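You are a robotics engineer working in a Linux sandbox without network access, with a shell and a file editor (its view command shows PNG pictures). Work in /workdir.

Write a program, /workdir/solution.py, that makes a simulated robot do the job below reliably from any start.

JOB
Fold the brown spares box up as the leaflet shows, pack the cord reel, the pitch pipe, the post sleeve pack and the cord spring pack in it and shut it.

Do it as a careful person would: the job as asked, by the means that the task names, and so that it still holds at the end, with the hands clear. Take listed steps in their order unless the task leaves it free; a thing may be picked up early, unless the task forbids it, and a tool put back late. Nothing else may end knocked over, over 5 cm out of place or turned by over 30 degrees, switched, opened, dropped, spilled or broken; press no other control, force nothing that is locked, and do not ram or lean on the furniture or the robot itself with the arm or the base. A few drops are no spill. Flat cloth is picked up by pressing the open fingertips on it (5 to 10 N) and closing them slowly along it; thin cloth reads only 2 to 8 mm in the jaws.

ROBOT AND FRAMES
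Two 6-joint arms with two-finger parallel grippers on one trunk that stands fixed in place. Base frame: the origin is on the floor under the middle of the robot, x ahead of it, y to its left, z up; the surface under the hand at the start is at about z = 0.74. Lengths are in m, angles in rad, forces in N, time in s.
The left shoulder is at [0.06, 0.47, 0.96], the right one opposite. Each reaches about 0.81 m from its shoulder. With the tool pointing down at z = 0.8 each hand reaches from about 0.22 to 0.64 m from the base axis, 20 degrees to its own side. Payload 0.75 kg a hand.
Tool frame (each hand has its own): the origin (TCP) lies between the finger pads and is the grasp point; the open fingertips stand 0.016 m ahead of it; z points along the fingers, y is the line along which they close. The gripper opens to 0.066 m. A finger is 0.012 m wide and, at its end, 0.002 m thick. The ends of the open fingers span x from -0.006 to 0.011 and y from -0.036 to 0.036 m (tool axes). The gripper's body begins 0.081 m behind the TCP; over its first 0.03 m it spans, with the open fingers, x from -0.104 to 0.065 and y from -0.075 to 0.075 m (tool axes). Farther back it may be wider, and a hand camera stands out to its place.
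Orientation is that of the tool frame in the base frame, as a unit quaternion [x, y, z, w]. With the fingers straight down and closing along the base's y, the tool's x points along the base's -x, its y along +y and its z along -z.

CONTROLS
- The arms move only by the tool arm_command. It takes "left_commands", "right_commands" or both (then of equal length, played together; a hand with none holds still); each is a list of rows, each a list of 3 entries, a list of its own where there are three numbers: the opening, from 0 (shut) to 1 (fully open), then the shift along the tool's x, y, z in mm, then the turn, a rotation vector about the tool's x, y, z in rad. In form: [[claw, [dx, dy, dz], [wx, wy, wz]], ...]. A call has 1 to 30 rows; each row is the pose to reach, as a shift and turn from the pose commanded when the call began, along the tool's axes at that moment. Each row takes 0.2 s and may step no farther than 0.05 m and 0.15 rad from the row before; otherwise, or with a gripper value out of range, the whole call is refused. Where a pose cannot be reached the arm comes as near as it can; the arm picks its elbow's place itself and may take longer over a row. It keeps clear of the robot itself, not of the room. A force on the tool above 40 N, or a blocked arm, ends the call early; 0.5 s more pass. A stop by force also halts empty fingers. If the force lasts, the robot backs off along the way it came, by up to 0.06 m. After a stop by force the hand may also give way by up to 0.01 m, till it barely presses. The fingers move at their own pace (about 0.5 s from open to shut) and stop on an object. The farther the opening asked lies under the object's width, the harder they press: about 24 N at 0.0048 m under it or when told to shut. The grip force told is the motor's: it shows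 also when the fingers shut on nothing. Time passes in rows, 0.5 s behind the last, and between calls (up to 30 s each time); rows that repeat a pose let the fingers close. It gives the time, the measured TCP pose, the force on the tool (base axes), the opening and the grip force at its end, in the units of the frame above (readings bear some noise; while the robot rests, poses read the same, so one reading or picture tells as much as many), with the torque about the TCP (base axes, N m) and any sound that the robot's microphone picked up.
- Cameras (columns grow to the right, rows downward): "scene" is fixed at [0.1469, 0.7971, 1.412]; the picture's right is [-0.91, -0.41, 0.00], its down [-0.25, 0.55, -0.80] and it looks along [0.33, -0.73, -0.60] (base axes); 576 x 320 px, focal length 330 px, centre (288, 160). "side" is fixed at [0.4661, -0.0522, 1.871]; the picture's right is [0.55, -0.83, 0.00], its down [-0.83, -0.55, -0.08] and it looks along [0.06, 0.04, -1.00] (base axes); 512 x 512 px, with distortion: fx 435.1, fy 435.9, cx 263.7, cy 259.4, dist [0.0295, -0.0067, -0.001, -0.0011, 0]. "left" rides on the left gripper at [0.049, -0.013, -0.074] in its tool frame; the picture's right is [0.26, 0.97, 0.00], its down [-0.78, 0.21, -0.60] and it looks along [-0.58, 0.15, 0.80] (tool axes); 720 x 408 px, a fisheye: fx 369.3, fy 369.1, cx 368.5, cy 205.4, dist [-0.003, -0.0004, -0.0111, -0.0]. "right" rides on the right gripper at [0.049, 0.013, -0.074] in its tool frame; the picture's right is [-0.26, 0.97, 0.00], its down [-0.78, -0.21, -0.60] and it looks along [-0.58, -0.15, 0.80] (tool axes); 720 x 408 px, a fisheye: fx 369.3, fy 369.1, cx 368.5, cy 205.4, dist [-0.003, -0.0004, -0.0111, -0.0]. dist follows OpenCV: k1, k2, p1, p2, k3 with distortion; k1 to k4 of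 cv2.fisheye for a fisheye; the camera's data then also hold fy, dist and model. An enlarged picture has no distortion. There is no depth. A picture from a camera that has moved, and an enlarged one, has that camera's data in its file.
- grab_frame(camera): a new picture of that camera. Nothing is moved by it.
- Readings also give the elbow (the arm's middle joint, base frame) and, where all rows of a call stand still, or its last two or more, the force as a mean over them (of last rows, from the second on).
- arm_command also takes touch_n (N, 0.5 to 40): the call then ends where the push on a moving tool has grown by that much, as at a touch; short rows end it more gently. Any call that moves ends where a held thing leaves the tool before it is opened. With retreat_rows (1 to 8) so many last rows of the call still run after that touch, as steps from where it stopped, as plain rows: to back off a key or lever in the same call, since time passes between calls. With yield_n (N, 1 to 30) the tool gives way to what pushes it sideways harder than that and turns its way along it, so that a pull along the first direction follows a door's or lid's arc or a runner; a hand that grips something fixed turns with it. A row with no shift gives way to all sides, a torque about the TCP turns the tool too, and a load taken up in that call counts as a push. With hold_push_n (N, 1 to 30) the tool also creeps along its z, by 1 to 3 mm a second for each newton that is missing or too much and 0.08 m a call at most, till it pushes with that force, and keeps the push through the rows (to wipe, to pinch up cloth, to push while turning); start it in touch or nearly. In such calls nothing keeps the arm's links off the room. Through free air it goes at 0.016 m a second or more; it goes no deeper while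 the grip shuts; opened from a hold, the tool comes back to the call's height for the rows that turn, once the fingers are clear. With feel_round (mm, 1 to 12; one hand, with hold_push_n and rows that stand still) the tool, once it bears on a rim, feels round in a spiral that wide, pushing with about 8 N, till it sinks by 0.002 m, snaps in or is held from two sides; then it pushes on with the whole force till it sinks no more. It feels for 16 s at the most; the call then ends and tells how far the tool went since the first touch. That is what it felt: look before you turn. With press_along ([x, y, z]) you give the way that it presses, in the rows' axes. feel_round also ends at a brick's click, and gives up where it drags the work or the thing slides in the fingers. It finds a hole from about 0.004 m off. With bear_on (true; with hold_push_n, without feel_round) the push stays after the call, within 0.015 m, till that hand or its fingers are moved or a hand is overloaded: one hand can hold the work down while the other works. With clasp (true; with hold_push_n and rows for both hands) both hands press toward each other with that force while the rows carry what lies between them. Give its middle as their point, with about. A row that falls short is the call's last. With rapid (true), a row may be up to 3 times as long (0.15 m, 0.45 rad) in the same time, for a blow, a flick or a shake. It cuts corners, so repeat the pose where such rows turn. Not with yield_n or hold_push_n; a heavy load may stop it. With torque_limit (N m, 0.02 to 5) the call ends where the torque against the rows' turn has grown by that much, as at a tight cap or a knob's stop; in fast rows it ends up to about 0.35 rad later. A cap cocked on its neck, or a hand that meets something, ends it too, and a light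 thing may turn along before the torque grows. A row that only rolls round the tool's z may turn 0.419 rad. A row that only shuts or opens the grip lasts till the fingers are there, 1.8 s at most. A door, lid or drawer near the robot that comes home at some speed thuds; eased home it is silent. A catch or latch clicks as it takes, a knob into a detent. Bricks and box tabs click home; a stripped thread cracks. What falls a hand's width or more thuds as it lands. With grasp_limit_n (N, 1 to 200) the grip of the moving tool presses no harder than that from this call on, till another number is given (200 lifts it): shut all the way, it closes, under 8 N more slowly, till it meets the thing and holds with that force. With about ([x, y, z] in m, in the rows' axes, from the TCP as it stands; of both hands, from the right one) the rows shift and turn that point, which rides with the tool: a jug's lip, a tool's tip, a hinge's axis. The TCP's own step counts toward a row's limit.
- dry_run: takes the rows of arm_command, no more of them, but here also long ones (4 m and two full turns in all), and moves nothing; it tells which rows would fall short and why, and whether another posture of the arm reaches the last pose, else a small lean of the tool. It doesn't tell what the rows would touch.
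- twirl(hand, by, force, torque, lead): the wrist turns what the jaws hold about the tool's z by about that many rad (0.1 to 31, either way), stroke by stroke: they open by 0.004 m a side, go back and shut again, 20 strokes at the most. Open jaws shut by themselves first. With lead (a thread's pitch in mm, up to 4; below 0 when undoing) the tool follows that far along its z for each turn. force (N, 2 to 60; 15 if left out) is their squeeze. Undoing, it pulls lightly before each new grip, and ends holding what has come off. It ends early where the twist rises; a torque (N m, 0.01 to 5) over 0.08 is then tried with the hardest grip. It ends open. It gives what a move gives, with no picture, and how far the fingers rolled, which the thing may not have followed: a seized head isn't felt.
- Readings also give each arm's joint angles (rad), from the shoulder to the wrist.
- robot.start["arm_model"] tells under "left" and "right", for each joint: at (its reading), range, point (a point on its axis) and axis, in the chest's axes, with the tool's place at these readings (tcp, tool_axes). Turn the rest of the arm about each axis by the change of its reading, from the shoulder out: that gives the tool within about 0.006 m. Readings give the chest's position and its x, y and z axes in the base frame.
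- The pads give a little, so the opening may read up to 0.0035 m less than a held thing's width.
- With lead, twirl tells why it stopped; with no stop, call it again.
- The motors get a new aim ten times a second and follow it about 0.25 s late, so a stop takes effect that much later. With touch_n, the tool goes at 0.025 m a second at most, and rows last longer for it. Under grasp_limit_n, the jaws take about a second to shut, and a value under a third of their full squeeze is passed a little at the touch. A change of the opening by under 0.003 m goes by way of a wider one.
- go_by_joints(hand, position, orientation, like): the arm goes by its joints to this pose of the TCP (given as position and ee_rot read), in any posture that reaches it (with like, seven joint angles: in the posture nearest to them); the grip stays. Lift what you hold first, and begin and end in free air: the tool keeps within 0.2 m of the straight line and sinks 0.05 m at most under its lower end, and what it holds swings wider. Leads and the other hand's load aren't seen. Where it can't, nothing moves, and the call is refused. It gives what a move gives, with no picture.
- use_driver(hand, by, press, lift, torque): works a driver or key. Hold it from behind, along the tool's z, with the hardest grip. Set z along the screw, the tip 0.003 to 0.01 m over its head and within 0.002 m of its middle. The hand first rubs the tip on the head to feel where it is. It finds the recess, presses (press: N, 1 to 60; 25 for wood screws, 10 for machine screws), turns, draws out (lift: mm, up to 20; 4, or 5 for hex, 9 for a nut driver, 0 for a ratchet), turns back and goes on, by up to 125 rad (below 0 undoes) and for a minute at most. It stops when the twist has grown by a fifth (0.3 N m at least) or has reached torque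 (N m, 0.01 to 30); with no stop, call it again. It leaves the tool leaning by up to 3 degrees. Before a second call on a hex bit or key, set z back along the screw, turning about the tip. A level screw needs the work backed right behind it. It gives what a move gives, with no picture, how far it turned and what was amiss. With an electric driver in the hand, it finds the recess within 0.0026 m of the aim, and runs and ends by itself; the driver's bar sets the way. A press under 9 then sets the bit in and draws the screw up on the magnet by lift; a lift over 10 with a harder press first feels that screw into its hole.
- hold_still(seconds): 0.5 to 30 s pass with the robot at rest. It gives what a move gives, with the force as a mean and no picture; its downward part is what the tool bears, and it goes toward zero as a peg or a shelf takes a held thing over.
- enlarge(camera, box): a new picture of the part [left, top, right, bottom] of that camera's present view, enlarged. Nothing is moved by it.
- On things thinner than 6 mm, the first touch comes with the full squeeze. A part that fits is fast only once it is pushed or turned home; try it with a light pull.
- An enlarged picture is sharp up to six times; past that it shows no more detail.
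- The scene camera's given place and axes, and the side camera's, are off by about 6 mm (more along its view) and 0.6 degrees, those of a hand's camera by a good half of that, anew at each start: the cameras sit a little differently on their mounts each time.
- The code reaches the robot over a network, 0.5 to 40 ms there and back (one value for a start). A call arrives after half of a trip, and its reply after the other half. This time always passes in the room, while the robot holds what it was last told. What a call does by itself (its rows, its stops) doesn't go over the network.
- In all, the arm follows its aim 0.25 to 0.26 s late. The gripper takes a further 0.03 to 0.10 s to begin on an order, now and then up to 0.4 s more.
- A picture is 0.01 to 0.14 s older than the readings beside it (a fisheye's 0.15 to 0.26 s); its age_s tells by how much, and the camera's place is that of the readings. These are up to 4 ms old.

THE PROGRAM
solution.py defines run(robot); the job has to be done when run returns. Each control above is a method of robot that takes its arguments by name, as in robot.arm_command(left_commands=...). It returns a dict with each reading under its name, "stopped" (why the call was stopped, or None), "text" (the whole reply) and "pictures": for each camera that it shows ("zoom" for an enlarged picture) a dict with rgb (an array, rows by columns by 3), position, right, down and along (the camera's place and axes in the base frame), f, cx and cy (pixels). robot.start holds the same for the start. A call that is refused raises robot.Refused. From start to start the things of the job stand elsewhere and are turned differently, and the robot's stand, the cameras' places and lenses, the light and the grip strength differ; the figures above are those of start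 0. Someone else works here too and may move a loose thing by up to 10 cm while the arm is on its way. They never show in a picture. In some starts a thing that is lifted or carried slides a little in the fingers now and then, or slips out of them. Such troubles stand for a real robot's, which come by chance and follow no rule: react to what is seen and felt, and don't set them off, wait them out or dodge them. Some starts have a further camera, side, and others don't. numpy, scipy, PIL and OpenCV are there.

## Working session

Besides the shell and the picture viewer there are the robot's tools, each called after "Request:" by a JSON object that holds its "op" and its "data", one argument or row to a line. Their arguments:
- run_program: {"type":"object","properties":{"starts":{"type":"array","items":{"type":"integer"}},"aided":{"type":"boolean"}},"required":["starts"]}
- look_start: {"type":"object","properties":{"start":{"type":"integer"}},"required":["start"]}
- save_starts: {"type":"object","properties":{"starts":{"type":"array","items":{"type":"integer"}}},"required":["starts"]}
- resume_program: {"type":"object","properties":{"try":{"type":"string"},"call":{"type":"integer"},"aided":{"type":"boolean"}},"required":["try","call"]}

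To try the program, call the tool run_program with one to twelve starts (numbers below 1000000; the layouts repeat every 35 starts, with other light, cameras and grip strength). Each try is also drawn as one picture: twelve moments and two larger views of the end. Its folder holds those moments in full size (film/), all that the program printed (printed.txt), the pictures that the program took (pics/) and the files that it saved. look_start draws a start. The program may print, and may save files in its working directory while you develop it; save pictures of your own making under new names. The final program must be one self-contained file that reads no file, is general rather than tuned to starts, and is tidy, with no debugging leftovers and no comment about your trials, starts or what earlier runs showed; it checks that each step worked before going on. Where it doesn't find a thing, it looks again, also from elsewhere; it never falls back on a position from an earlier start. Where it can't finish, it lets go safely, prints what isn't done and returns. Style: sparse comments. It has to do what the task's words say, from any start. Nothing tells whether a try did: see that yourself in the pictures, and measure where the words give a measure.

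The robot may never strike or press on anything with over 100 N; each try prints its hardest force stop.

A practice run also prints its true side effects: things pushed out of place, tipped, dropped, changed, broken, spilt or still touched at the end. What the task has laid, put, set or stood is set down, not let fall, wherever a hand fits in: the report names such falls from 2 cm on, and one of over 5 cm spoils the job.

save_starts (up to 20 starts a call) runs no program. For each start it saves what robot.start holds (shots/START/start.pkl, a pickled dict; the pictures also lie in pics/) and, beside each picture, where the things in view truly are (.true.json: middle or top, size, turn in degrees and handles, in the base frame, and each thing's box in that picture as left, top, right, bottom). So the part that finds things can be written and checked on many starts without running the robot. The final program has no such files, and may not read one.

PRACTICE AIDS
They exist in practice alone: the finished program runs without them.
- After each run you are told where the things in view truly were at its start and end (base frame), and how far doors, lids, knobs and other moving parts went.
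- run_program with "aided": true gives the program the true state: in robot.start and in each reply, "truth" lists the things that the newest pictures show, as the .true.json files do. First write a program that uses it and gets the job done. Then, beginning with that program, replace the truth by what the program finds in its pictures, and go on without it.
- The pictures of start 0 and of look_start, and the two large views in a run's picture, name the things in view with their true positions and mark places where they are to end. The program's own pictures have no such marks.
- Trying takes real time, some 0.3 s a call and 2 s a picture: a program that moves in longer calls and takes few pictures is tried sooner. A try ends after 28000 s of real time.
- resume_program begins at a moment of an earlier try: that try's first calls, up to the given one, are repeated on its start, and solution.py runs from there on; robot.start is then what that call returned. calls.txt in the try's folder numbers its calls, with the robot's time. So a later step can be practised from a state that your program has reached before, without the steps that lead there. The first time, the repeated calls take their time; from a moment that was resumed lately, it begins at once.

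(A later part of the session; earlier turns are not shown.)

```bash
cd /workdir; ls; ls src dev; wc -l src/*.py dev/*.py; cat src/a_base.py src/b_arm.py
```

```text
dev
lg.sh
log.sh
montage.py
pics
runs
shots
solution.py
src
start0
tab.py
v
dev:
__pycache__
calfit.py
cam.py
devlib.py
fit0.py
kin.py
layouts.pkl
layouts.py
lib0.py
src_062

src:
a_base.py
b_arm.py
c_view.py
e_fold.py
f_pack.py
   62 src/a_base.py
  286 src/b_arm.py
  149 src/c_view.py
  462 src/e_fold.py
   36 src/f_pack.py
   33 dev/calfit.py
   24 dev/cam.py
  171 dev/devlib.py
   48 dev/fit0.py
   30 dev/kin.py
   21 dev/layouts.py
   70 dev/lib0.py
 1392 total
import re

import cv2
import numpy as np
from scipy.ndimage import map_coordinates
from scipy.optimize import least_squares
from scipy.spatial.transform import Rotation

A = np.array
MM = 1e-3
TABLE = 0.74
CARD = 0.003
X, Y, Z = np.eye(3)
rad = np.radians


class Failed(Exception):
    pass


def unit(v):
    v = np.asarray(v, float)
    return v / np.linalg.norm(v)


def cross(a, b):
    return A([a[1] * b[2] - a[2] * b[1], a[2] * b[0] - a[0] * b[2], a[0] * b[1] - a[1] * b[0]])


def rot(v):
    return cv2.Rodrigues(np.asarray(v, float))[0]


def log_rot(R):
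    return Rotation.from_matrix(R).as_rotvec()


def rot_y(a):
    c, s = np.cos(a), np.sin(a)
    return A([[c, 0, s], [0, 1, 0], [-s, 0, c]])


def rot_z(a):
    c, s = np.cos(a), np.sin(a)
    return A([[c, -s, 0], [s, c, 0], [0, 0, 1]])


def wrap(a):
    return (a + np.pi) % (2 * np.pi) - np.pi


def frame(z, y):
    z = unit(z)
    y = unit(np.asarray(y, float) - z * (z @ y))
    return np.column_stack([cross(y, z), y, z])


def leaning(heading, lean, roll=0.0):
    """Fingers lean towards a heading, from straight down (degrees)."""
    return rot_z(rad(heading)) @ rot_y(-rad(lean)) @ np.diag([-1.0, 1, -1]) @ rot_z(rad(roll))


# ---------------------------------------------------------------- arms

UPPER, FORE, HAND, ELBOW_BEND = 0.3059, 0.3, 0.1997, 0.1974
TIP = A([0.003, 0.0, 0.016])
Q_LOW = A([-3.0, -1.75, 0.45, -2.6, 0.2, -2.95])
Q_HIGH = A([3.0, 1.19, 3.0, 2.6, 2.15, 2.95])
STIFFNESS = A([150.0, 200.0, 200.0, 40.0, 60.0, 20.0])
PLAY = A([[2.3, 13, 7, 2, 1.5, 3], [-2.3, -19.5, -7, -2, -4, -3]]) * 1e-3
FULL_OPEN = 0.066


class Arm:
    """Poses are those of the shut fingertips, corrected by the calibration."""

    def __init__(self, name):
        self.name = name
        self.side = 1 if name == 'left' else -1
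        self.shoulder = A([0.06, 0.47 * self.side, 0.96])
        self.signs = A([-1, 1, 1, -1, 1, -1]) if name == 'left' else np.ones(6)
        self.errors = np.zeros(16)
        self.play = PLAY.copy()
        self.way = np.zeros(6)
        self.trim = np.zeros(6)
        self.force = np.zeros(3)

    def chain(self, q):
        base = rot_z(q[0])
        elbow = self.shoulder + base @ rot_y(q[1] + ELBOW_BEND)[:, 2] * UPPER
        fore = base @ rot_y(q[1] + q[2])
        wrist = elbow + fore[:, 2] * FORE
        rolled = fore @ rot_z(q[3])
        R = rolled @ rot_y(q[4]) @ rot_z(q[5])
        points = [self.shoulder, self.shoulder, elbow, wrist, wrist, wrist]
        axes = [Z, base[:, 1], base[:, 1], fore[:, 2], rolled[:, 1], R[:, 2]]
        return wrist + R[:, 2] * HAND, R, points, axes

    def tip(self, q):
        p, R = self.chain(q)[:2]
        return p + R @ TIP, R

    def jacobian(self, q):
        p, R, points, axes = self.chain(q)
        p = p + R @ TIP
        return A([[*cross(a, p - o), *a] for o, a in zip(points, axes)]).T

    def solve(self, p, R):
        """Joints for a pose, with the wrist bent downward; None if there are none."""
        w = p - R @ (TIP + Z * HAND) - self.shoulder
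        r = np.hypot(w[0], w[1])
        c = (r * r + w[2] ** 2 - UPPER ** 2 - FORE ** 2) / (2 * UPPER * FORE)
        if abs(c) > 1:
            return None
        bend = np.arccos(c)
        q0 = np.arctan2(w[1], w[0])
        q1 = np.arctan2(r, w[2]) - np.arctan2(FORE * np.sin(bend), UPPER + FORE * c) - ELBOW_BEND
        q2 = bend + ELBOW_BEND
        M = (rot_z(q0) @ rot_y(q1 + q2)).T @ R
        q = A([q0, q1, q2, np.arctan2(M[1, 2], M[0, 2]), np.arccos(min(M[2, 2], 1)), np.arctan2(M[2, 1], -M[2, 0])])
        return q if np.all(q > Q_LOW) and np.all(q < Q_HIGH) else None

    def joints_at(self, p, R, near):
        q = near.copy()
        for _ in range(3):
            at, turn = self.tip(q)
            J = self.jacobian(q) * A([1, 1, 1, 0.2, 0.2, 0.2])[:, None]
            miss = np.r_[p - at, 0.2 * log_rot(R @ turn.T)]
            q += np.linalg.solve(J.T @ J + 1e-4 * np.eye(6), J.T @ miss)
        return q

    def load(self, q):
        _, R, points, axes = self.chain(q)
        elbow, wrist = points[2], points[3]
        masses = [(elbow, 0.8), ((elbow + wrist) / 2, 0.9), (wrist, 0.3), (wrist + R @ [-0.015, 0, 0.1], 0.7)]
        return A([sum(-9.81 * m * cross(at - points[j], Z) @ axes[j] for at, m in masses[first:])
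                  for j, first in ((1, 0), (2, 1), (3, 3), (4, 3))]) - [7, 3.5, 0, 0]

    def offset(self, q, errors=None, load=None):
        errors = self.errors if errors is None else errors
        d = errors[:6].copy()
        d[1:5] += errors[6:10] * (self.load(q) if load is None else load)
        return d

    def read(self, reply):
        R = Rotation.from_quat(reply[self.name + '_ee_rot']).as_matrix()
        p = A(reply[self.name + '_position'])
        self.told = p, R
        near = A(reply[self.name + '_joint angles'])[[0, 1, 3, 4, 5, 6]] * self.signs
        self.motors = self.joints_at(p + R @ TIP, R, near)
        self.width = reply[self.name + '_grip_width']
        self.squeeze = reply.get(self.name + '_finger_force', 0)
        self.felt = A(reply[self.name + '_contact_force'])

    @property
    def q(self):
        return self.motors + self.offset(self.motors)

    @property
    def pose(self):
        return self.tip(self.q)

    def rest_here(self):
        self.aim_q = self.q
        self.aim = self.pose
        self.force = np.zeros(3)

    def command_for(self, q, force):
        """Motor aim that brings the joints to q through friction, pressing with force."""
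        step = q - self.aim_q
        self.way = np.clip(self.way + step / 0.002, -1, 1)
        self.aim_q = q
        lead = (self.play[0] + self.play[1]) / 2 + self.way * (self.play[0] - self.play[1]) / 2
        press = self.jacobian(q)[:3].T @ force / STIFFNESS
        return self.chain(q - self.offset(q) + lead + press + self.trim)[:2]


class Goal:
    def __init__(self, p=None, R=None, grip=None, force=None):
        self.p, self.R, self.grip, self.force = p, R, grip, force


class Rig:
    def __init__(self, robot):
        self.robot, self.clicks = robot, 0
        self.left, self.right = self.arms = Arm('left'), Arm('right')
        for arm in self.arms:
            arm.read(robot.start)
            arm.command = arm.told
            arm.grip = min(1.0, arm.width / FULL_OPEN)
            arm.rest_here()

    def other(self, arm):
        return self.left if arm is self.right else self.right

    def call(self, name, **arguments):
        reply = getattr(self.robot, name)(**arguments)
        if 'left_position' in reply:
            for arm in self.arms:
                arm.read(reply)
        self.clicks += 'click' in reply['text']
        return reply

    def rows(self, paths, speed):
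        """Cuts the straight pieces between goals into rows of equal number for all arms."""
        now = {a: (*a.aim, a.grip, a.force, a.aim_q) for a in paths}
        rows = {a: [] for a in paths}
        for k in range(max(map(len, paths.values()))):
            ends, n = {}, 1
            for a, path in paths.items():
                g = path[k] if k < len(path) else Goal()
                given = (g.p, g.R, g.grip, g.force)
                p, R, grip, force = (old if new is None else new for old, new in zip(now[a], given))
                turn = log_rot(now[a][1].T @ R)
                ends[a] = A(p, float), turn, grip, A(force, float)
                way = np.linalg.norm(p - now[a][0]) + np.linalg.norm(force - now[a][3]) * MM
                n = max(n, way / (0.2 * speed), np.linalg.norm(turn) / min(0.13, 1.6 * speed))
            n = int(np.ceil(n))
            for a in paths:
                p0, R0, _, f0, _ = now[a]
                p, turn, grip, force = ends[a]
                for s in np.arange(1, n + 1) / n:
                    at, R = p0 + (p - p0) * s, R0 @ rot(turn * s)
                    q = a.solve(at, R)
                    if q is None:
                        raise Failed(f'the {a.name} hand does not reach {at.round(3)}')
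                    now[a] = (at, R, grip, f0 + (force - f0) * s, q)
                    rows[a].append(now[a])
        return rows

    @staticmethod
    def small_steps(commands):
        steps = {a: [] for a in commands}
        last = {a: a.command for a in commands}
        for row in zip(*commands.values()):
            new = dict(zip(commands, row))
            turns = {a: log_rot(last[a][1].T @ new[a][1]) for a in new}
            n = int(np.ceil(max(max(np.linalg.norm(new[a][0] - last[a][0]) / 0.049,
                                    np.linalg.norm(turns[a]) / 0.148, 0.1) for a in new)))
            for a, (p, _, grip) in new.items():
                steps[a] += [(last[a][0] + (p - last[a][0]) * s, last[a][1] @ rot(turns[a] * s), grip)
                             for s in np.arange(1, n + 1) / n]
            last = new
        return steps

    def play(self, rows, carrying=False, **options):
        """Returns why the move was stopped, or None. Card that gives way under a finger does not end it."""
        commands = {a: [(*a.command_for(q, force), grip) for _, _, grip, force, q in rows[a]] for a in rows}
        for a in rows:
            p, R, a.grip, a.force, _ = rows[a][-1]
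            a.aim = p, R
        for _ in range(40):
            commands = self.small_steps(commands)
            total = len(next(iter(commands.values())))
            if not total:
                break
            done = int(np.ceil(total / np.ceil(total / 22)))
            arguments = {}
            for a, path in commands.items():
                p0, R0 = a.command
                arguments[a.name + '_commands'] = [[float(grip), (R0.T @ (p - p0) / MM).tolist(), log_rot(R0.T @ R).tolist()]
                                                   for p, R, grip in path[:done]]
                a.command = path[done - 1][:2]
            reply = self.call('arm_command', **arguments, **options)
            stopped = reply['stopped']
            short = [a for a in commands if f'{a.name} hand out of reach' in reply['text']]
            if stopped and 'left the tool' in stopped and not carrying:
                done = int(re.search(r'in row (\d+)', reply['text']).group(1)) - 1
                for a in self.arms:
                    commands.setdefault(a, [(*a.command, a.grip)] * total)
                    a.command = a.told
            elif stopped or short:
                for a in self.arms if stopped else short:
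                    a.command = a.told
                    a.way[:] = 0
                    a.rest_here()
                return stopped or 'out of reach'
            commands = {a: path[done:] for a, path in commands.items()}
        return None

    def move(self, paths, speed=0.15, wait=0, **options):
        rows = self.rows(paths, speed)
        for a in rows:
            rows[a] += rows[a][-1:] * wait
        return self.play(rows, **options)

    def go(self, arm, p=None, R=None, grip=None, force=None, **options):
        return self.move({arm: [Goal(p, R, grip, force)]}, **options)

    def swing(self, goals, speed=0.3):
        """In free air: goes to the goals by the joints, which keeps the wrist from flipping."""
        ends = {a: a.solve(g.p, g.R) for a, g in goals.items()}
        for a, q in ends.items():
            if q is None:
                raise Failed(f'the {a.name} hand does not reach {goals[a].p.round(3)}')
        n = max(max(np.linalg.norm(goals[a].p - a.aim[0]) / (0.2 * speed), np.abs(q - a.aim_q).max() / 0.13, 1)
                for a, q in ends.items())
        n = int(np.ceil(n))
        rows = {}
        for a, q in ends.items():
            a.trim[:] = 0
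            grip = a.grip if goals[a].grip is None else goals[a].grip
            steps = [a.aim_q + (q - a.aim_q) * (k + 1) / n for k in range(n)]
            rows[a] = [(*a.tip(step), grip, np.zeros(3), step) for step in steps]
        return self.play(rows)

    def rise(self, *arms, height=0.1):
        low = [a for a in arms if a.aim[0][2] < TABLE + height - 0.01]
        if low:
            self.move({a: [Goal(force=np.zeros(3)), Goal(A([*a.aim[0][:2], TABLE + height]))] for a in low})

    def travel(self, goals, height=0.1):
        """Up, across and straight down to the goals."""
        self.rise(*goals, height=height)
        self.swing({a: Goal(A([*g.p[:2], max(g.p[2], TABLE + height)]), g.R, g.grip) for a, g in goals.items()})
        self.move({a: [Goal(g.p)] for a, g in goals.items()})

    def settle(self, *arms, within=0.0012):
        """In free air: takes out what friction has left between aim and pose."""
        for _ in range(3):
            off = [a for a in arms if np.linalg.norm(a.pose[0] - a.aim[0]) > within]
            if not off:
                break
            for a in off:
                miss = a.aim_q - a.q
                stuck = np.abs(miss) > 0.0012
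                onward = stuck & (miss * a.way > 0)
                a.trim += np.where(onward, miss, 0) * 0.8
                a.way = np.where(stuck, np.sign(miss), a.way)
            self.move({a: [Goal()] for a in off}, wait=1)

    def make_up(self, arm, way, most=6):
        """Pushes on along way, by at most that many newtons, till the hand reads as far as it was aimed."""
        for _ in range(3):
            more = min(most, (arm.aim[0] - arm.pose[0]) @ way * 500)
            if more < 0.6:
                break
            most -= more
            self.go(arm, force=arm.force + way * more, speed=0.03, wait=1)

    def look(self, camera, box=None):
        if box is None:
            picture = self.call('grab_frame', camera=camera)['pictures'][camera]
        else:
            picture = self.call('enlarge', camera=camera, box=box)['pictures']['zoom']
        return View(picture, next((a for a in self.arms if a.name == camera), None), camera)
```

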